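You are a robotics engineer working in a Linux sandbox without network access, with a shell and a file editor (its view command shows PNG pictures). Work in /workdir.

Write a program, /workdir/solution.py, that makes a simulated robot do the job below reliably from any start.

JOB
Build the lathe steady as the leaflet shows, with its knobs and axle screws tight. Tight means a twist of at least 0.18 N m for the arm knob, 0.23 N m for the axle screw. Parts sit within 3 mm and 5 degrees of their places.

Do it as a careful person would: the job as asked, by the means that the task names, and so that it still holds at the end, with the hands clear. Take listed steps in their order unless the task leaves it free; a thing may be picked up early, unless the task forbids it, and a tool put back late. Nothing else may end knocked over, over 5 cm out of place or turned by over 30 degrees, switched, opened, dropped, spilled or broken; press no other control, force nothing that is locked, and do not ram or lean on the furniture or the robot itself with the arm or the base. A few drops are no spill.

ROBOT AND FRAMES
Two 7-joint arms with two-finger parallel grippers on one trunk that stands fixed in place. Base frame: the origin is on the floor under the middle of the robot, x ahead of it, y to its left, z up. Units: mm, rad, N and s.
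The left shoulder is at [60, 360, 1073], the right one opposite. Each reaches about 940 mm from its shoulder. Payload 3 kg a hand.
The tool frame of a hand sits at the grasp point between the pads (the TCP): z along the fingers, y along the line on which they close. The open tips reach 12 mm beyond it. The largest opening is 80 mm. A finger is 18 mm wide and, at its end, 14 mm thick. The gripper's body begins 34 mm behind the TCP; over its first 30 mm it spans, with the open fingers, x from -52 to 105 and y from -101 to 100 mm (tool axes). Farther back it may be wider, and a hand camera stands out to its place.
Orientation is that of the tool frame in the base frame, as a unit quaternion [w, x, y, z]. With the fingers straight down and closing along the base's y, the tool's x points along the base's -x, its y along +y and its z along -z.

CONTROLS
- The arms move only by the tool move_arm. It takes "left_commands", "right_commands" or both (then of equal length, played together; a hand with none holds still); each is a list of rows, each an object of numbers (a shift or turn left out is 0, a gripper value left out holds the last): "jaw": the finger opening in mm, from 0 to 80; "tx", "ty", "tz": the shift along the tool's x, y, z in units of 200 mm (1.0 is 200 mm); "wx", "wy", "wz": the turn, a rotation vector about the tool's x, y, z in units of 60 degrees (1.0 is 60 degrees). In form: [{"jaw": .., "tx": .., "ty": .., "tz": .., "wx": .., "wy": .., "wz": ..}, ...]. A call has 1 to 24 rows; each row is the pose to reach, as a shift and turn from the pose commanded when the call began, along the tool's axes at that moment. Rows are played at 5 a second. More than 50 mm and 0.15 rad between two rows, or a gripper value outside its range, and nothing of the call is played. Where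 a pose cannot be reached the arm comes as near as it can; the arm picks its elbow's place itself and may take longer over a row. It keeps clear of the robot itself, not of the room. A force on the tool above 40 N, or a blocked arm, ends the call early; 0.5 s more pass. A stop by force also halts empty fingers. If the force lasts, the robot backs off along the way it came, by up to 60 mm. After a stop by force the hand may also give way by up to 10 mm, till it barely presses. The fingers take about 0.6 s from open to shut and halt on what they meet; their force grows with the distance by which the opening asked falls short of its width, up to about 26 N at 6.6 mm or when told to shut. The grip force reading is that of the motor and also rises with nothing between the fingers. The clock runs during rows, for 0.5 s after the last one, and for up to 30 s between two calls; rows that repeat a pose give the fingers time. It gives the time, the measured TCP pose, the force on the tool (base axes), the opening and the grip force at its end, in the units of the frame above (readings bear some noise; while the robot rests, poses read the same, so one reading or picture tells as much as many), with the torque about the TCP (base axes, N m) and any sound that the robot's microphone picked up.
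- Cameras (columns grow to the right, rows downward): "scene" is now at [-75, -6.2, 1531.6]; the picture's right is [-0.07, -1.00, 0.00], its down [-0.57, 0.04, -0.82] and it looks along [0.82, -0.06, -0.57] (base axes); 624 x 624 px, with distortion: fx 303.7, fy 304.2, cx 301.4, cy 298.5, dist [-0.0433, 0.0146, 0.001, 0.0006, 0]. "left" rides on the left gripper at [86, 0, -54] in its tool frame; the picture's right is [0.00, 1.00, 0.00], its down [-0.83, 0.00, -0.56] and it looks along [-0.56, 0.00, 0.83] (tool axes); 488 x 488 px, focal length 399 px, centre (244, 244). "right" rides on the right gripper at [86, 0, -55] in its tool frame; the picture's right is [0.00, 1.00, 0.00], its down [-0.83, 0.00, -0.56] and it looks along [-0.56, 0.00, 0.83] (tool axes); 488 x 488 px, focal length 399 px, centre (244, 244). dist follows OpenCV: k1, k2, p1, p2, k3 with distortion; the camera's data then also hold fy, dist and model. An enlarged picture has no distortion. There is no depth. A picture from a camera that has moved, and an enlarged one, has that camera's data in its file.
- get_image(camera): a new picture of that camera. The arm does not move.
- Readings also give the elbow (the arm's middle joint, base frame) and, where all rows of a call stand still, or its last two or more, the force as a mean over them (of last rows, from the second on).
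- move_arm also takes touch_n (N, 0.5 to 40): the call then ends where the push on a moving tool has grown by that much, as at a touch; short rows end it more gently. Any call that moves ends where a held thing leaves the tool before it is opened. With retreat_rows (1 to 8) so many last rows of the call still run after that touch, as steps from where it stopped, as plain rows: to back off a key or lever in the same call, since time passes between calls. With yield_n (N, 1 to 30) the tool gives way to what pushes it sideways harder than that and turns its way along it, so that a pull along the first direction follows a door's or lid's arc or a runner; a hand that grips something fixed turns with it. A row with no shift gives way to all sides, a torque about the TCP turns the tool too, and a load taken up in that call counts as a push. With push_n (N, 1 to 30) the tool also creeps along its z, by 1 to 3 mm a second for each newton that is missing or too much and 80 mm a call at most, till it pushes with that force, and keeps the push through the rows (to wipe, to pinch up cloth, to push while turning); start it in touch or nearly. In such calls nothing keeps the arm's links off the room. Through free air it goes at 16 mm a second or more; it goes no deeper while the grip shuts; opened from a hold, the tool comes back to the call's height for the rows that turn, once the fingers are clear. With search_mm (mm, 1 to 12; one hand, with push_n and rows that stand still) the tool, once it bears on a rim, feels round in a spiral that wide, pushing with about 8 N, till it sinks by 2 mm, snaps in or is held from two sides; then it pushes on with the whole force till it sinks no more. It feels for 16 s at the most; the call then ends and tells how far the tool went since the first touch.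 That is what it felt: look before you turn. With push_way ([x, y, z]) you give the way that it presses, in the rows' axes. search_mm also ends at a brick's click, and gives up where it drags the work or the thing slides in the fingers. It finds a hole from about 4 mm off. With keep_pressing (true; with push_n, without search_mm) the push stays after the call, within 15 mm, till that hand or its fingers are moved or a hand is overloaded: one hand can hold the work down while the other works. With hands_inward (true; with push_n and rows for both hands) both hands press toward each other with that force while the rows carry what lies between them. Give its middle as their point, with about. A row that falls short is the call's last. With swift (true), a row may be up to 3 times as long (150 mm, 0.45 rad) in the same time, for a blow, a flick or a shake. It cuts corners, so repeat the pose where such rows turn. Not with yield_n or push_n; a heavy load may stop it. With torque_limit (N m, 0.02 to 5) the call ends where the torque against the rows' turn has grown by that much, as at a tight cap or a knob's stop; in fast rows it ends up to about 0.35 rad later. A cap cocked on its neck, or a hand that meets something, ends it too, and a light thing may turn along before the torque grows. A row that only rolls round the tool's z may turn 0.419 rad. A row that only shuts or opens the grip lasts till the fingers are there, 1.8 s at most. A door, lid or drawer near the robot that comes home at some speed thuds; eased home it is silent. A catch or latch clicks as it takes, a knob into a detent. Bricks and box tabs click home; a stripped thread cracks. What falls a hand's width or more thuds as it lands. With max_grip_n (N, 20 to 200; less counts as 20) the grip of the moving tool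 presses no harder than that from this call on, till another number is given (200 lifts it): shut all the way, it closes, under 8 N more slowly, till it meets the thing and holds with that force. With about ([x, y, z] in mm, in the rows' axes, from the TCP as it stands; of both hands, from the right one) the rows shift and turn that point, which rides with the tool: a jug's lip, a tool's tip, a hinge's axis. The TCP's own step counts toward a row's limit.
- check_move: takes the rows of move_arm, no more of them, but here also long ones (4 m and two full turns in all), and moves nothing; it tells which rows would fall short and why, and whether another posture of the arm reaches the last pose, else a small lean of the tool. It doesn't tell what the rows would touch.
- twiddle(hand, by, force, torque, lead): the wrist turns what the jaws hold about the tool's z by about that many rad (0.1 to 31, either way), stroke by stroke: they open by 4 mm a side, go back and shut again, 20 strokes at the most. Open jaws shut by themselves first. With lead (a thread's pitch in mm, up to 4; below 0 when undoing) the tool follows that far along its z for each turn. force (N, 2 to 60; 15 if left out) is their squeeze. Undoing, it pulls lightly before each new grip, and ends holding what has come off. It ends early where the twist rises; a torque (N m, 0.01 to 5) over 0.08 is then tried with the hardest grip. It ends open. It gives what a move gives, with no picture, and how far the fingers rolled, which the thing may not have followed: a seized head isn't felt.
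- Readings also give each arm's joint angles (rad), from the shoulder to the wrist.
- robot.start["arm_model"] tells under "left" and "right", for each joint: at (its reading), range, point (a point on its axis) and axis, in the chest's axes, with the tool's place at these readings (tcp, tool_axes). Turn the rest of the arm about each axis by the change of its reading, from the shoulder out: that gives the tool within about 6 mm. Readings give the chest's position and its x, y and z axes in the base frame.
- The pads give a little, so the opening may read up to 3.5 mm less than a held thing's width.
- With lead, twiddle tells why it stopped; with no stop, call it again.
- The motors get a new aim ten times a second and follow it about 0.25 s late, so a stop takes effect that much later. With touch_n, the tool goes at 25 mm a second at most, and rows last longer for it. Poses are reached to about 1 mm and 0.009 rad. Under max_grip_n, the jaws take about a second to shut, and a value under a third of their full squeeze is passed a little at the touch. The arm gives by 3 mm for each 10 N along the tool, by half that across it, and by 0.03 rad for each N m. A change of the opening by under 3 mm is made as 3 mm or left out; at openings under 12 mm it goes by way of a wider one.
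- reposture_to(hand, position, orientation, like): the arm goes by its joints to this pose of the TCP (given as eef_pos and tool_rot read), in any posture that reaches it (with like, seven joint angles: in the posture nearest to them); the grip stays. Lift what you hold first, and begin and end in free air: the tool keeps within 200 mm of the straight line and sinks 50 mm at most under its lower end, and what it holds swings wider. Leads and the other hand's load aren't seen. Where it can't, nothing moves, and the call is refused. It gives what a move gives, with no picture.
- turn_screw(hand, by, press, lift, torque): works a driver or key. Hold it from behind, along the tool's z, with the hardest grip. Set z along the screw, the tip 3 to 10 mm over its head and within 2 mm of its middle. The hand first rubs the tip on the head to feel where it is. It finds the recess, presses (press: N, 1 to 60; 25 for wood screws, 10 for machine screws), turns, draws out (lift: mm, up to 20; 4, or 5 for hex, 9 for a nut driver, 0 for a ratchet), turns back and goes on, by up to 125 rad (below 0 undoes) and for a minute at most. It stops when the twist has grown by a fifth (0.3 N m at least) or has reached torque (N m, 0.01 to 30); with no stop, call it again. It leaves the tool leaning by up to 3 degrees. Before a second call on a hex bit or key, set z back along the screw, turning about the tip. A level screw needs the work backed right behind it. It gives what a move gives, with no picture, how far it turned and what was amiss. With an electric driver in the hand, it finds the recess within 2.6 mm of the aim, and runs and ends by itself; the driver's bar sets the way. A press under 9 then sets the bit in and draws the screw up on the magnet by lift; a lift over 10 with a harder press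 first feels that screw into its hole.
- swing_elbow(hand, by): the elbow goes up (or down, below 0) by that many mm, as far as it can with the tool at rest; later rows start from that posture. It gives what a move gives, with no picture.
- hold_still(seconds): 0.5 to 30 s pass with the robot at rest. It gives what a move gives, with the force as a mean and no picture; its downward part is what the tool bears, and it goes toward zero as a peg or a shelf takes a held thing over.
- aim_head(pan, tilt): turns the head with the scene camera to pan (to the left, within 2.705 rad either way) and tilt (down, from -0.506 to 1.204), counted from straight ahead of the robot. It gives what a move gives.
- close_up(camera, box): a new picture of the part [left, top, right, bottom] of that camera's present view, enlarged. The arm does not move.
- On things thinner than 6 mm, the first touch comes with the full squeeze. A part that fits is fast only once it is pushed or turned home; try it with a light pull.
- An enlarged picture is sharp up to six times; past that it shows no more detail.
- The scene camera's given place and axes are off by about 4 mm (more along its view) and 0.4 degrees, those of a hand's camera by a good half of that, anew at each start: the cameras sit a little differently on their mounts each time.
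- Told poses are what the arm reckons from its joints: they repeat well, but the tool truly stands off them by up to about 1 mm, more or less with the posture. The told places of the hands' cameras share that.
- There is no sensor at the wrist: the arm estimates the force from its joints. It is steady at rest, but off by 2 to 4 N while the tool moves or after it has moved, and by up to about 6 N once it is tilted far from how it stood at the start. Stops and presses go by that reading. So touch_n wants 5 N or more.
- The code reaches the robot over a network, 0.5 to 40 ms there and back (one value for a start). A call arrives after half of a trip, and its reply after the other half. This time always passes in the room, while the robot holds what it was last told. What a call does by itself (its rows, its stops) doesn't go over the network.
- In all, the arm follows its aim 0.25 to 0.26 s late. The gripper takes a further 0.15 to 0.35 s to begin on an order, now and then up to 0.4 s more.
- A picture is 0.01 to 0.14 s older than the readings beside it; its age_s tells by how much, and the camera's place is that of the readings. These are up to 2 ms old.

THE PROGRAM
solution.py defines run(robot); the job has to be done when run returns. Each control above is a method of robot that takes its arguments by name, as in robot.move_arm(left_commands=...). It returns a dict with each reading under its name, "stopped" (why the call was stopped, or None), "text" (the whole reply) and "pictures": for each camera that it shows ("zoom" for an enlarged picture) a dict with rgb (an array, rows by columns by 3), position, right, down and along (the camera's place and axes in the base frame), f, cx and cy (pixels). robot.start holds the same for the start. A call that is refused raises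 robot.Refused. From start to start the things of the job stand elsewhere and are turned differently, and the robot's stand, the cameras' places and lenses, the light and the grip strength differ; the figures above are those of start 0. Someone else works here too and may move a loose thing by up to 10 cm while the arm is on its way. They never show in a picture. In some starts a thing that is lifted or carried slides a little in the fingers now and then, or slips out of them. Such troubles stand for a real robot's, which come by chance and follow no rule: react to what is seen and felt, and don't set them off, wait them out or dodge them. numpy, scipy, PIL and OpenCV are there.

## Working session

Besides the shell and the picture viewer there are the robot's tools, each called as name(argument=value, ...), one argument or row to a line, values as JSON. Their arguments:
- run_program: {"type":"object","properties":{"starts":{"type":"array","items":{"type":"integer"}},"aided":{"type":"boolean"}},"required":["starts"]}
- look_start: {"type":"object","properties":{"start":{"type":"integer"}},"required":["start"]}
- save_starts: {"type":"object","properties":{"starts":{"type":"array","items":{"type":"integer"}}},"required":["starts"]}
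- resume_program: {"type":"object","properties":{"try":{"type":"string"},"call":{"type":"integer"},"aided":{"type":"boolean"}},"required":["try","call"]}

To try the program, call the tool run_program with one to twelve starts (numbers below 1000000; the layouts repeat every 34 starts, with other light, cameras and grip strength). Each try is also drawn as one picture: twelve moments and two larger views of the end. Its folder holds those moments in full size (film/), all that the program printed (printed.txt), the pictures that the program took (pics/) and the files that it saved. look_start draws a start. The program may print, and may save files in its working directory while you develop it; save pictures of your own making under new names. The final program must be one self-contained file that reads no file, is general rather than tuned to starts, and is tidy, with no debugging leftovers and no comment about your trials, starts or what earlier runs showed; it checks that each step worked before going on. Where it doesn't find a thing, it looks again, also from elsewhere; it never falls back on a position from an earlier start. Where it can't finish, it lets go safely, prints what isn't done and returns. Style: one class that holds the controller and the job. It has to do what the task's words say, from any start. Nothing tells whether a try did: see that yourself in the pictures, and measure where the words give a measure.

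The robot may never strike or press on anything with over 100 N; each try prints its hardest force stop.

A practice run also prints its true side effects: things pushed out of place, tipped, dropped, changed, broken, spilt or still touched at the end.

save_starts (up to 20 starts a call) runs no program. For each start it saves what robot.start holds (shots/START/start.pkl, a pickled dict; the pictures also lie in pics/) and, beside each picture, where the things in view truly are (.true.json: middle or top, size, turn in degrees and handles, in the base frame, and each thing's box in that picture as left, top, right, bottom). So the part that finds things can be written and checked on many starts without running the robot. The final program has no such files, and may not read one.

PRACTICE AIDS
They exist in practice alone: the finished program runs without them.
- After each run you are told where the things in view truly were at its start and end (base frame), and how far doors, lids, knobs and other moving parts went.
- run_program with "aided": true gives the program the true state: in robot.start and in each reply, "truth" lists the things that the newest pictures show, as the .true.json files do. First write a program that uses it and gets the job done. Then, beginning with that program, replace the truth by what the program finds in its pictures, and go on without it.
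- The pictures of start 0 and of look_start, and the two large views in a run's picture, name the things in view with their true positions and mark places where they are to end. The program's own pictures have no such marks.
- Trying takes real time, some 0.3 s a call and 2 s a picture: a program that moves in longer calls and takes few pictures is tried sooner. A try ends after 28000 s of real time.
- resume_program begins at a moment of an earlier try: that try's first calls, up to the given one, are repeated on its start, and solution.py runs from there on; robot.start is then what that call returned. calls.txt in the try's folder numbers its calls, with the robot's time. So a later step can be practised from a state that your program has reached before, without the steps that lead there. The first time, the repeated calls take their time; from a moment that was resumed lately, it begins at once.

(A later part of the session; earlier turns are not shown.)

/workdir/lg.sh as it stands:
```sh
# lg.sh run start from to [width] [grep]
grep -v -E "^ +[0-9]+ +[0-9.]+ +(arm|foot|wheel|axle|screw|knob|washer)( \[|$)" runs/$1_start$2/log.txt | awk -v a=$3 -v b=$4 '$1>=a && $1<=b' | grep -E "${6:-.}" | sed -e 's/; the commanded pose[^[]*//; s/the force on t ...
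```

```bash
cd /workdir; F='DROP|RESULT|!!|<plan|^ +[0-9]+ +[0-9.]+ +key|seen key|shut|see_held|lower'; ./lg.sh 032 68 49 330 215 "$F" | awk '/lower/{n++; if(n>3) next} !/lower/{n=0} {print}' | head -60
```

```text
 49 65.0 key
 55 98.0 lower right off [ 0.18 0.2 -0.26] rot 0.4 F [-1.3, -1.1, -0.4] str 705
 56 99.8 shut 19.6
 59 103.3 fit see_held d [-1.52 -1.47 0.4 ] r [ 0.8 -1. -0.4] match 0.81/183 of 
 63 108.1 lower right off [-1.92 -0.19 39.38] rot 0.1 F [-0.7, -0.5, 1.8] str 707
 66 112.4 lower right off [-1.62 0.61 39.68] rot 0.4 F [0.1, -0.3, -0.5] str 707
 70 118.7 lower right off [-0.73 -0.09 13.08] rot 0.1 F [-0.3, -1.2, -2.3] str 707
 80 133.0 shut 19.6
 82 136.2 DROP 0
 105 166.0 key [ 791 -350 772] t90 m0.77;
 105 166.0 <plan PLAN idx 0 cost 10.3 | key [ 847.9 -351.1 772.3] tilt90.4>179 yaw-90.7 m0.77 | pick right [ 786.5 -350.1 777.6] yaw0 lean18>-4 g(-72, 90)[ 0. -5.7 61.4] open21 | put right [ 861.7 -344. 814.4] yaw-1
 108 187.6 seen key [ 846.1 -349.6 764.9] tilt86.0>179 yaw-91.1 m0.70 d [-1.67 0.91 -2.99]
 108 187.6 <plan PLAN idx 0 cost 7.7 | key [ 846.1 -349.6 764.9] tilt86.0>179 yaw-91.1 m0.77 | pick right [ 784.9 -349.3 776.6] yaw0 lean14>-1 g(-72, 90)[ 0. -7.4 61.9] open21 | put right [ 860.5 -345.2 814.9] yaw-1
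 111 190.8 seen key [ 846.6 -350.4 764.9] tilt86.0>179 yaw-91.3 m0.71 d [ 0.5 -0.52 -0.01]
 114 195.9 lower right off [ 0.31 -0.11 0.88] rot 0.3 F [0.2, -1.0, -1.1] str 601
 115 197.3 shut 3.9
 118 204.8 fit see_held d [18. 0.02 24.01] r [ 0. 33. 0.] match 0.22/137 of 8 17 13 17 16 17 18 15 11 22 7 12 12 11 16 9 9 10 7 10 8 8 9
 122 209.8 lower right off [-0.35 -0.03 39.08] rot 0.1 F [0.4, -0.7, -0.2] str 650
 125 213.6 lower right off [ 0.48 -0.01 38.88] rot 0.6 F [-0.4, -1.3, 0.2] str 651
 128 217.8 lower right off [ 0.62 -0.15 38.88] rot 0.2 F [0.6, -0.6, -0.2] str 649
 144 237.8 fit see_held d [17.77 0.04 23.61] r [ 0.2 32.8 -0.1] match 0.22/137 of 11 16 11 15 14 15 15 16 11 21 15 12 9 9 15 9 8 8 9 10 8 13 6
 148 242.7 lower right off [ 0.2 0.11 38.98] rot 0.4 F [0.9, -0.9, -0.5] str 650
 151 246.9 lower right off [ 0.33 -0.57 39.08] rot 0.3 F [-0.2, -1.3, -1.0] str 650
 154 251.0 lower right off [-0.33 0.5 39.08] rot 0.3 F [0.6, -0.2, -0.4] str 649
 170 270.9 fit see_held d [18.62 -0.21 24.4 ] r [ 0.1 33.5 0.1] match 0.22/137 of 11 18 13 14 15 15 16 16 13 21 15 11 9 9 14 10 7 10 7 9 8 5 7
 174 275.7 lower right off [ 0.54 -0.36 39.08] rot 0.4 F [1.0, -0.7, -0.7] str 650
 177 279.8 lower right off [ 0.27 -0.44 38.88] rot 0.2 F [0.1, -1.7, -0.7] str 650
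 180 283.9 lower right off [ 0.12 -0.18 38.78] rot 0.1 F [-0.1, 0.2, -0.6] str 649
 196 303.4 fit see_held d [ 0.82 -0.03 5.33] r [0. 6.1 0. ] match 0.19/263 of 11 18 12 14 14 14 16 16 15 17 16 11 9 8 13 9 8 7 7 9 8 11 4
 200 308.4 lower right off [ 0.09 0.13 38.78] rot 0.5 F [-0.2, -1.1, 0.7] str 650
 203 312.3 lower right off [ 0.62 0.15 38.88] rot 0.3 F [-0.2, -1.1, -0.4] str 651
 206 316.4 lower right off [-0.13 -0.08 38.88] rot 0.3 F [0.1, -0.2, -0.6] str 649
 220 336.6 !! return_key RuntimeError('the key would not go into its block') 
 223 344.2 fit see_held d [19.86 -0. 25.42] r [ 0. 34.4 -0.1] match 0.19/142 of 18 16 13 15 10 14 15 13 8 18 16 11 9 9 11 14 14 7 9 14 13 10 8
 226 349.6 lower right off [0.71 0.99 2.48] rot 0.3 F [2.7, 1.0, 3.9] str 601
 248 379.3 key [ 791 -346 773] t91 m0.73;
 248 379.3 <plan PLAN idx 0 cost 16.7 | key [ 848.2 -346.9 774.5] tilt91.2>179 yaw89.5 m0.73 | pick right [ 786.8 -345.5 778.9] yaw0 lean20>-18 g(-72, 90)[ 0. -5.7 61.4] open21 | put right [ 861.7 -344. 814.4] yaw-1
 251 398.5 seen key [ 846.6 -346.5 765.5] tilt86.0>179 yaw88.9 m0.68 d [-1.52 -0.06 -3.86]
 251 398.5 <plan PLAN idx 0 cost 13.7 | key [ 846.6 -346.5 765.5] tilt86.0>179 yaw88.9 m0.73 | pick right [ 785.3 -346.1 777.3] yaw0 lean14>-2 g(-72, 90)[ 0. -7.4 61.9] open21 | put right [ 860.5 -345.2 814.9] yaw-1
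 254 402.2 seen key [ 846.5 -347.1 765.5] tilt86.0>179 yaw88.7 m0.72 d [-0.06 -0.4 -0.03]
 257 407.3 lower right off [-0.38 -0.19 0.28] rot 0.3 F [-0.2, -0.9, -0.3] str 601
 258 408.6 shut 4.2
 261 415.9 fit see_held d [18.72 0.09 24.7 ] r [-0. 33.6 -0.1] match 0.22/140 of 11 18 14 14 15 13 18 16 13 21 8 12 10 10 18 9 10 9 9 10 9 9 10
 265 420.6 lower right off [ 0.11 -0.19 39.68] rot 0.2 F [1.8, -1.1, -0.9] str 650
 268 424.2 lower right off [-0.56 -0.17 39.78] rot 0.2 F [0.9, -0.9, -0.9] str 650
 271 427.8 lower right off [ 0.29 -0.11 39.88] rot 0.3 F [0.5, -0.9, -0.5] str 649
 287 447.3 fit see_held d [18.7 0.03 24.42] r [ 0.1 33.5 -0. ] match 0.23/143 of 11 17 13 14 15 17 16 16 14 22 8 11 10 9 19 11 10 9 9 10 9 8 6
 291 452.1 lower right off [ 0.01 -0.04 39.88] rot 0.1 F [1.1, -0.9, -0.3] str 649
 294 456.0 lower right off [ 0.14 0.18 39.78] rot 0.2 F [0.3, -0.2, -0.4] str 650
 297 460.0 lower right off [-0.11 0.14 39.88] rot 0.2 F [1.4, -1.4, 0.6] str 649
 313 478.3 fit see_held d [27.72 0.01 31.85] r [ 0.1 40.4 -0.1] match 0.18/159 of 12 18 11 11 13 15 14 13 15 18 14 14 12 11 16 11 10 10 7 11 10 6 7
 317 482.6 lower right off [-0.6 -0.72 43.78] rot 0.3 F [1.0, -0.4, -0.9] str 649
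 320 486.2 lower right off [-0.17 0.19 43.58] rot 0.3 F [0.3, -0.2, -0.8] str 650
 323 489.7 lower right off [ 0.17 0.46 43.48] rot 0.4 F [0.1, -0.5, -0.3] str 649
```

```bash
cd /workdir && cat mk.sh && ls && wc -l src/*.py && cat tails/keydrop.py
```

```text
cat src/[a-g]_*.py devtail.py $1 > solution.py
all_truth.txt
an1.py
an2.py
base0.py
cal.py
cam.py
cams0.pkl
collect.py
dat.py
dat2.py
dbg.py
det.py
dev.py
devtail.py
ed.py
exp.py
fails.py
gen
gen.py
gen2.py
gen3.py
kin.py
last.sh
lg.sh
lib0.py
log.txt
meas.py
meas2.py
meas3.py
meas4.py
meas5.py
mk.sh
mock.py
mocks.sh
mont.py
ov.py
par.sh
pics
plansim.py
plansims.sh
rep.py
runs
shots
slides.py
solution.py
src
src_bak10
src_bak11
src_bak12
src_bak13
src_bak8
start0
t1.py
t2.py
t3.py
t4.py
t5.py
t6.py
tails
xb.py
   177 src/a_geo.py
    77 src/b_models.py
   252 src/c_fit.py
   129 src/d_space.py
   318 src/e_find.py
   381 src/f_plan.py
  1102 src/g_ctrl.py
  2436 total

def build(self):
    self.persist(self.get_bearings)
    Builder.place_ring = lambda self: None
    rng = np.random.default_rng(int(abs(self.robot.start['left_eef_pos'][0]) * 10 + abs(self.ring[0, 3]) * 100))
    def fetch():
        if self.held and self.held.thing is self.key: self.return_key()
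        elif not self.key.stowed: self.add('key')
    for trial in range(3):
        self.persist(self.take_key)
        if trial == 0:
            self.persist(fetch); self.persist(self.take_key)
        way = [[0, 0, 0], [-rng.uniform(0, 60), rng.uniform(60, 130), 0], [-rng.uniform(100, 180), rng.uniform(200, 330), 25]][trial]
        self.glide('right', shifted(self.tool('right'), np.array(way) + [-rng.uniform(2, 6), rng.uniform(-3, 3), 0]), settle=1)
        log('DROP', trial); self.set_jaw('right', 45); self.unsure = True
        self.feel_grip()
        self.persist(fetch)
        log('RESULT stowed', self.key.stowed, desc(self.key.pose))
Builder.build = build
```

```bash
cd /workdir && sed -n 1,400p src/g_ctrl.py
```

```text
# ---------------------------------------------------------------- the robot at work

BENCH_LEVEL, SURVEY_HEIGHT, HOVER = 749.0, 1210.0, 55.0
PARKED = {hand: tool_pose([500, 420 * side, 1040], 0) for hand, side in SIDES.items()}
LOOKING_DOWN = np.array([[0, -1, 0], [-1, 0, 0], [0, 0, -1.0]])
STATIONS = (("left", 65), ("left", 260), ("left", 455), ("right", -520), ("right", -325), ("right", -130))
TILES = [[left, top, left + 174, top + 174] for top in (0, 174) for left in (70, 244)]
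ROW_KEYS = ("tx", "ty", "tz", "wx", "wy", "wz")
ORDER = ("foot", "arm", "washer", "knob", "axle", "wheel", "screw")
THREAD_START = {"knob": 6.2, "screw": 4.5}
WIGGLE = ((1, 0), (2, 0), (2, 0), (0, 0), (-2, 0), (-2, 0), (-1, 2), (1, 2), (1, 0), (1, -2), (-1, -2), (0, 0), (0, 0), (0, 0))
PECKS = ((0, 0), (1, 0), (-1, 0), (0, 1), (0, -1), (2, 0), (-2, 0))
SETBACKS = (RuntimeError, ValueError, LookupError, cv2.error)
PITCH, KNOB_TORQUE, SCREW_TORQUE, STROKE = 1.0, 0.3, 0.33, deg(300)


class Builder:
    """Drives the robot and keeps what is known about the bench. A step that goes wrong raises RuntimeError."""

    def __init__(self, robot):
        self.robot, self.state, self.cameras = robot, robot.start, {}
        for hand in HANDS:
            picture = robot.start["pictures"][hand]
            left, _, right = np.linalg.svd(np.c_[picture["right"], picture["down"], picture["along"]])
            self.cameras[hand] = Bag(frame=inverse(self.tool(hand)) @ pose(picture["position"], left @ right),
                                     f=picture["f"], centre=np.array([picture["cx"], picture["cy"]]) - 0.5)
        self.bench = np.full(MAP_SIZE, BENCH_LEVEL + 130, np.float32)
        self.table = self.board = self.ring = self.home = self.key = self.held = self.attempt = self.unchecked = None
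        self.loose, self.fitted, self.snug, self.tight = [], {}, set(), set()
        self.flops, self.phantoms, self.resets, self.unsure = [], [], [], False

    # ------------------------------------------------------------ moving

    def call(self, control, **arguments):
        reply = getattr(self.robot, control)(**arguments)
        if "left_eef_pos" in reply:
            self.state = reply
        return reply

    def tool(self, hand):
        rotation = Rotation.from_quat(np.roll(self.state[hand + "_tool_rot"], -1))
        return pose(self.state[hand + "_eef_pos"], rotation.as_matrix())

    def jaw(self, hand):
        return self.state[hand + "_gripper_width"]

    def roll(self, hand):
        return self.state[hand + "_joint angles"][6]

    def move(self, hand, rows, **options):
        """Plays rows. Gives the reason if they were cut short."""
        return self.call("move_arm", **{hand + "_commands": rows}, **options)["stopped"]

    def play(self, hand, frames, jaw=None, **options):
        """Moves a hand through poses. Gives the reason if it was stopped."""
        frames = [row for before, frame in zip([self.tool(hand), *frames], frames) for row in line(before, frame)]
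        for first in range(0, len(frames), 24):
            steps = inverse(self.tool(hand)) @ np.array(frames[first:first + 24])
            rows = [dict(zip(ROW_KEYS, np.r_[step[:3, 3] / 200, turn_vector(step[:3, :3]) / deg(60)].tolist()),
                         **({} if jaw is None else {"jaw": float(jaw)})) for step in steps]
            stopped = self.move(hand, rows, **options)
            if stopped:
                return stopped
        return None

    def glide(self, hand, target, step=45.0, settle=0, **options):
        """Moves a hand in a straight line, in rows of at most `step`, and rests there for `settle` rows."""
        return self.play(hand, line(self.tool(hand), target, step) + [target] * settle, **options)

    def set_jaw(self, hand, opening):
        for _ in range(2):
            if not self.move(hand, [{"jaw": float(opening)}] * 2):
                break

    def lower(self, hand, target, touch=10.0, stages=((25, 15), (8, 4), (0, 1.5)), up=UP):
        """Goes down to a pose in stages (height, step), which evens out the arm's errors.

        Gives the height at which the tool ends, which is more than zero after a touch.
        """
        for height, step in stages:
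            if self.glide(hand, shifted(target, up * height), step, touch_n=touch):
                break
        return (self.tool(hand) - target)[:3, 3] @ up

    def withdraw(self, hand, height=HOVER, up=UP):
        """Goes straight up: slowly at first, and at rest in the end."""
        start = self.tool(hand)
        heights = [*np.arange(4, 13, 4), *np.linspace(12, height, int(height / 20) + 2)[1:], height, height]
        return self.play(hand, [shifted(start, up * rise) for rise in heights])

    def tangled(self, hand):
        """Whether an arm's joints stand otherwise than they would with the elbow up."""
        return abs(self.roll(hand) - posture(hand, self.tool(hand))[2]) > 0.4

    def untangle(self, hand):
        """Brings an arm that has run into its joint limits back to the posture in which it began."""
        if self.tangled(hand) or not np.isfinite(strain(hand, self.tool(hand))):
            self.glide(hand, shifted(self.tool(hand), UP * max(0, BENCH_LEVEL + 260 - self.tool(hand)[2, 3])))
            self.call("reposture_to", hand=hand, position=PARKED[hand][:3, 3].tolist(),
                      orientation=np.roll(Rotation.from_matrix(PARKED[hand][:3, :3]).as_quat(), 1).tolist(),
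                      like=self.robot.start[hand + "_joint angles"])

    def travel(self, hand, target, jaw=None):
        """Takes a hand to a pose, over everything that stands in between. The other hand makes room."""
        other = HANDS[hand == "left"]
        if target is not PARKED[hand] and np.linalg.norm((self.tool(other) - PARKED[other])[:3, 3]) > 30:
            self.travel(other, PARKED[other])
        if self.tangled(hand):
            self.call("swing_elbow", hand=hand, by=300)
        start, body = self.tool(hand), [HAND, fingers(0, np.ceil(max(self.jaw(hand), jaw or 0)), 9)]
        if self.holds(hand):
            body.append(apply(self.held.part, MODELS[self.held.kind].skin))
        floor = np.maximum(widen(self.heights(), 10), BENCH_LEVEL + 20)
        for level in np.arange(min(start[2, 3], target[2, 3]), 1200, 15):
            first, last = (shifted(frame, UP * max(0, level - frame[2, 3])) for frame in (start, target))
            path = sweep(hand, first, last, self.roll(hand))
            if headroom(floor, path, np.vstack(body)).min() > 10:
                break
        else:
            first, last = start, target
            path = sweep(hand, first, last, self.roll(hand))
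        stopped = first[2, 3] > start[2, 3] and self.glide(hand, first)
        stopped = stopped or self.play(hand, [*path[4::4], last, last], jaw)
        stopped = stopped or last[2, 3] > target[2, 3] and self.glide(hand, target, settle=2)
        miss = inverse(self.tool(hand)) @ target
        if stopped or np.linalg.norm(miss[:3, 3]) > 8 or np.linalg.norm(turn_vector(miss[:3, :3])) > 0.08:
            raise RuntimeError(f"the {hand} hand did not get where it was sent ({stopped or 'out of reach'})")

    # ------------------------------------------------------------ what stands where

    def holds(self, hand):
        return self.held is not None and self.held.hand == hand

    def ground(self):
        """Height map of all that a loose part can lie on."""
        return self.bench if self.board is None else build_up(self.bench, solids_of(self.steady()))

    def steady(self, ring=None):
        """The ring and the parts on it, where they are or with the ring in another pose."""
        ring = self.ring if ring is None else ring
        return [Bag(kind="ring", pose=ring)] + [Bag(kind=kind, pose=ring @ frame) for (kind, _), frame in self.fitted.items()]

    def stowed(self):
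        return [self.key] if self.key and self.key.stowed else []

    def heights(self, *without):
        """Height map of everything but these things and what is held."""
        skipped = {id(thing) for thing in (*without, self.held and self.held.thing)}
        return build_up(self.ground(), solids_of(thing for thing in self.loose + self.stowed() if id(thing) not in skipped))

    def forget(self, thing):
        self.loose = [other for other in self.loose if other is not thing]

    def bias(self, tools):
        """A cost for tool poses like those that have failed."""
        return sum(6.0 * ((np.linalg.norm((tools - flop)[:, :3, 3], axis=1) < 20)
                          & (np.linalg.norm((tools - flop)[:, :3, :3], axis=(1, 2)) < 0.45)) for flop in self.flops)

    # ------------------------------------------------------------ looking

    def look(self, hand, box=None, screen=None):
        """A shot from a hand's camera, of its whole view or of a box in it."""
        reply = self.call("close_up", camera=hand, box=box) if box else self.call("get_image", camera=hand)
        picture, tool = reply["pictures"]["zoom" if box else hand], self.tool(hand)
        blinds = finger_blocks(self.jaw(hand))
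        if self.holds(hand):
            blinds += [placed(self.held.part, solid) for solid in MODELS[self.held.kind].solids]
        image = np.asarray(picture["rgb"], np.float32)
        return Bag(frame=tool @ self.cameras[hand].frame, f=picture["f"], image=image, size=np.array(image.shape[1::-1]),
                   centre=np.array([picture["cx"], picture["cy"]]) - 0.5, tool=tool, jaw=self.jaw(hand),
                   blinds=[placed(tool, solid) for solid in blinds], screen=screen)

    def box_around(self, hand, point, radius):
        """The box in a hand's view around a point that is given in the tool's frame."""
        camera = self.cameras[hand]
        side = int(2 * camera.centre[0] + 1)
        half = int(np.clip(radius * scale_at(camera, point), side / 12, side / 2))
        middle = np.clip(project(camera, point), half, side - half).astype(int)
        return [*(middle - half).tolist(), *(middle + half).tolist()]

    def look_down_from(self, hand, x, y):
        """Holds a hand's camera high over a place, looking straight down and turned no more than the wrist needs."""
        tools = np.array([pose([x, y, SURVEY_HEIGHT], turn(UP * yaw) @ LOOKING_DOWN) @ inverse(self.cameras[hand].frame)
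                          for yaw in deg([0, 8, -8, 16, -16, 24, -24, 32, -32])])
        self.travel(hand, tools[np.isfinite(strain(hand, tools)).argmax()], 80)

    def seek_ring(self):
        """Finds the ring anywhere on the bench."""
        for hand, x, y in (("right", 690, -100), ("left", 690, 100), ("right", 690, -300), ("left", 620, 0)):
            self.look_down_from(hand, x, y)
            found = find_ring(self.look(hand), assembly(self.fitted), BENCH_LEVEL)
            if found.match > 0.45:
                self.ring = found.pose if self.board is None else shifted(found.pose, UP * (self.ring - found.pose)[2, 3])
                return
        raise RuntimeError("the ring is not in sight")

    def calibrate(self, hand):
        """Measures how a camera sits on its hand, from two opposite views of the ring."""
        outward = (self.ring[:3, 3] - SHOULDERS[hand]) * [1, 1, 0]
        spot, fits = self.ring[:3, 3] + UP * 190 - unit(outward) * max(0, np.linalg.norm(outward) - 750), []
        for yaw, jaw in ((90, 70), (-90, 20)):
            self.travel(hand, tool_pose(spot, bearing(outward) + SIDES[hand] * deg(yaw)), jaw)
            shot, found = self.look(hand), Bag(pose=self.ring)
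            for reach in (8, 2):
                found = fit([shot], MODELS["ring"].layers, found.pose, [4, 4, 4, 0.01, 0.01, 0.01], reach)
            if found.match < 0.45:
                raise RuntimeError("the ring is not where it was seen")
            fits.append(found)
        result = calibrate(fits, self.cameras[hand].frame)
        if np.linalg.norm((result.mount - self.cameras[hand].frame)[:3, 3]) > 10:
            raise RuntimeError(f"the {hand} camera could not be calibrated")
        self.cameras[hand].frame = result.mount
        self.ring = level_pose(result.ring[:3, 3], bearing(result.ring[:3, 0]))

    def tour(self, stations, shift=(0, 0)):
        """Enlarged shots straight down from stations along the bench."""
        found = []
        for hand, y in stations:
            self.look_down_from(hand, self.home[0, 3] - 80 + shift[0], self.home[1, 3] + 12 + y + shift[1])
            found.append([self.look(hand, box) for box in TILES])
        return found

    def stations_near(self, *frames):
        return [(hand, y) for hand, y in STATIONS if any(abs(self.home[1, 3] + 12 + y - frame[1, 3]) < 190 for frame in frames)]

    def get_bearings(self):
        """Calibrates the cameras and finds the ring, the board, the key and the loose parts."""
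        self.seek_ring()
        for hand in ("right", "left"):
            self.calibrate(hand)
        self.home = self.ring
        stations = self.tour(STATIONS)
        tiles = sum(stations, [])
        self.board = board = fit_board(tiles, self.ring @ level_pose([-12.5, 0, 0], np.pi / 2))
        self.bench = bench_heights(table_heights(board), board)
        stand = fit_key(tiles, board, key_stand(board, bearing(board[:3, 1]))).pose
        self.key = Bag(kind="key", pose=stand, yaw=bearing(stand[:3, 0]), stowed=True)
        self.table = build_up(table_heights(board), [solid for view in self.take_stock(stations) for solid in cloth_solids(view)])
        self.bench = bench_heights(self.table, board)

    def review(self, *frames):
        """Shots of the bench around some poses, or of all of it if they show that the board has slid."""
        stations = self.tour(self.stations_near(*frames))
        corners = MODELS["board"].solids[0].cloud
        if np.abs(apply(fit_board(sum(stations, []), self.board), corners) - apply(self.board, corners)).max() > 2.5:
            stations = self.tour(STATIONS)
            moved = fit_board(sum(stations, []), self.board) @ inverse(self.board)
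            self.board, self.key.pose = moved @ self.board, moved @ self.key.pose
            self.bench = bench_heights(self.table, self.board)
        return stations

    def take_stock(self, stations):
        """Checks the loose parts that these shots show and looks for those that are missing. Gives the plan views."""
        tiles, ground = sum(stations, []), self.ground()
        if any(in_view(tile, centre_of(self.key)) for tile in tiles):
            found = fit_key(tiles, self.board, self.key.pose)
            if found.match > 0.6:
                self.key.pose, self.key.stowed = found.pose, True
        screen, relief = build_up(ground, solids_of(self.stowed())), terrain(ground)
        for tile in tiles:
            tile.screen, tile.tones = screen, tones(tile, ground, self.board[2, 3])
        views = [mosaic(shots, self.board[2, 3] + 6) for shots in stations]
        for thing in list(self.loose):
            if any(in_view(tile, centre_of(thing), -1) for tile in tiles):
                seen = examine(thing.kind, facing(tiles, centre_of(thing)), thing.pose, relief, 4)
                self.forget(thing)
                self.loose += [seen] * (seen.merit > 0.55)
        fixed = [solid for solid in solids_of(self.stowed() + self.steady()) if not solid.bore]
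        racks = [placed(self.board, solid) for solid in MODELS["board"].solids[1:]]
        for (known, strict), kind in product(((fixed + racks, True), (fixed, False)), COUNTS):
            if self.missing(kind):
                found = find_parts(kind, self.missing(kind), tiles, views, relief, known + solids_of(self.loose), self.phantoms)
                self.loose += [thing for thing in found if thing.merit > SURE[kind] or not strict]
        return views

    def missing(self, kind):
        return COUNTS[kind] - sum(thing.kind == kind for thing in self.loose + self.stowed() + self.steady())

    def inspect(self, thing):
        """Keeps a doubtful find only if it is seen again from straight above."""
        centre = centre_of(thing)
        hand = HANDS[int(centre[1] < 0)]
        self.look_down_from(hand, min(centre[0], 760), centre[1])
        seen = self.recognise(hand, thing, self.box_around(hand, apply(inverse(self.tool(hand)), centre), 100))
        if seen and seen.merit > SURE[thing.kind] - 0.1:
            thing.pose, thing.merit = seen.pose, max(seen.merit, SURE[thing.kind])
        else:
            self.forget(thing)
            self.phantoms.append(thing)

    def search_for(self, kind):
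        """Looks the bench over, from more and more places, till a loose part of a kind is known."""
        for shift in (None, (70, -40), (0, 0), (-70, 95)):
            if shift:
                self.take_stock(self.tour(STATIONS, shift))
            for thing in [thing for thing in self.loose if thing.kind == kind and thing.merit < SURE[kind]]:
                self.inspect(thing)
            if any(thing.kind == kind for thing in self.loose):
                return
        self.phantoms = []
        raise RuntimeError(f"no {kind} is in sight")

    def sight_ring(self, hand):
        """The fit of the ring, which may have been dragged or turned, from where a hand is."""
        shot, layers, doubt = self.look(hand, screen=self.heights()), assembly(self.fitted), [3, 3, 0.1, 0, 0, 0.03]
        best = fit([shot], layers, self.ring, doubt, 4)
        for guess in level_guesses(shot, layers, self.ring, self.tool(hand)[:3, 3]) if best.match < 0.8 else []:
            found = fit([shot], layers, guess, doubt, 4)
            best = found if found.match > best.match + 0.04 else best
        return Bag(pose=best.pose, match=best.match, shot=shot)

    def see_ring(self, hand):
        """Corrects the ring's pose from where a hand is. Gives the shot."""
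        found = self.sight_ring(hand)
        if found.match < 0.45:
            raise RuntimeError("the ring is not where it was")
        self.ring = found.pose
        return found.shot

    def see_seated(self, hand, kind, index):
        """Corrects the poses of the ring and of a part on it from where a hand is. Gives whether the part is there."""
        shot, shape, frame = self.see_ring(hand), MODELS[kind], self.fitted[kind, index]
        shot.screen = build_up(self.bench, solids_of(Bag(kind=key[0], pose=self.ring @ other)
                                                     for key, other in self.fitted.items() if key[1] != index))
        if kind == "arm":
            return self.see_arm(shot, index)
        expected = self.seat_in(shot, kind, index) @ frame
        doubt = [0.5, 0.5, 2, 0, 0, 0.15] if kind in THREAD_START else [3, 3, 0.1, 0, 0, 0.1]
        starts = [level_pose(UP * z, deg(spin)) for spin in (0, 20, 40) for z in (0, 3)] if kind == "knob" else [np.eye(4)]
        found = best_of(fit([shot], shape.layers, expected @ start, doubt, 3, shape.middle) for start in starts)
        if found.match < 0.45 or np.linalg.norm((found.pose - expected)[:2, 3]) > 2.5:
            return False
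        if kind in THREAD_START:
            moved = frame @ inverse(expected) @ found.pose
            self.fitted[kind, index] = level_pose(np.r_[frame[:2, 3], moved[2, 3]], bearing(moved[:3, 0]))
        if kind == "wheel":
            self.fitted[kind, index] = shifted(frame, (inverse(self.ring) @ found.pose - frame)[:3, 3] * [1, 1, 0])
        if kind in ("washer", "knob"):
            self.see_arm(shot, index)
        return True

    def see_arm(self, shot, index):
        """Corrects the pose of an arm, which slides and swings till it is clamped. Gives whether it is there."""
        arm, focus = self.fitted["arm", index], (*seat_of("washer", index, self.fitted)[:2, 3], 100)
        around, own = (assembly(self.fitted, lambda key: (key == ("arm", index)) == muted) for muted in (True, False))
        found = fit([shot], around, self.ring, [1.5, 1.5, 0, 0, 0, 0.01], 3, focus=focus)
        ring = found.pose if found.match > 0.5 else self.ring
        found = best_of(fit([shot], own, ring @ pose(arm[:3, 0] * slide), [3, 3, 0.1, 0, 0, 0.1], 3, arm[:3, 3])
                        for slide in (0, -6, 6))
        moved = inverse(ring) @ found.pose @ arm
        there = found.match > 0.55 and abs((inverse(arm) @ moved)[1, 3]) < 2
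        if there:
            self.fitted["arm", index] = moved
        return there

    def seat_in(self, shot, kind, index):
        """The ring's pose as the surroundings of one seat show it."""
        focus = (*seat_of(kind, index, self.fitted)[:2, 3], 60 if kind in BARS else 30)
        found = fit([shot], assembly(self.fitted), self.ring, [0.7, 0.7, 0, 0, 0, 0], 1.5, focus=focus)
        return found.pose if found.match > 0.5 and found.seen > 30 else self.ring

    def recognise(self, hand, thing, box=None):
        """The fit of a loose part from where a hand is, or None if its place is hidden from there."""
        kind, ground = thing.kind, self.ground()
        shot, relief = self.look(hand, box, self.heights(thing)), terrain(ground)
        if in_sight(shot, apply(thing.pose, MODELS[kind].skin)).mean() < 0.3:
            return None
        shot.tones = tones(shot, ground, self.board[2, 3])
        seen = examine(kind, [shot], thing.pose, relief, 5)
        if seen.merit < 0.6:
            rotations = attitudes(kind, [0] if kind in (*DISCS, "knob") else [], 20) + [thing.pose[:3, :3]]
            seen = max(seen, identify(kind, [shot], centre_of(thing), rotations, relief), key=lambda found: found.merit)
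        return seen

    def see_loose(self, hand, thing):
        """Corrects a loose part's pose from where a hand is, unless it is hidden from there."""
        seen = self.recognise(hand, thing)
        if seen and seen.merit < (0.3 if thing.kind == "screw" else 0.4):
            self.forget(thing)
            self.phantoms.append(thing)
            raise RuntimeError(f"the {thing.kind} is not where it was")
        thing.pose = (seen or thing).pose

    def see_held(self):
        """Checks the grip and measures how the part lies in the fingers, in which it may have slid or swung."""
        held = self.check_grip()
        shape, grasped = MODELS[held.kind], apply(inverse(held.part), UP * 5)
        size = np.ptp(shape.skin, axis=0).max()
        shot = self.look(held.hand, self.box_around(held.hand, apply(held.part, shape.middle), 10 + size / 2))
        shot.frame, shot.blinds = self.cameras[held.hand].frame, finger_blocks(shot.jaw)
        best = fit([shot], shape.layers, held.part, held.grip.doubt, 4, grasped)
        swings = {"key": sorted(range(-75, 76, 15), key=abs), "screw": ()}.get(held.kind, (0, 12, -12))
        for angle, slide in product(swings, (0, 6)):
            if best.match < (0.8 if held.kind in DISCS else 0.6):
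                start = turned(shifted(held.part, UP * slide), [0, deg(angle), 0], UP * 5)
                found = fit([shot], shape.layers, start, [3, 0.3, 3, 0.01, 0.12, 0.01], 4 + size / 15, grasped)
                best = found if found.match > max(best.match + 0.12, 0.6) and found.seen > 40 else best
        if best.match > 0.4:
```

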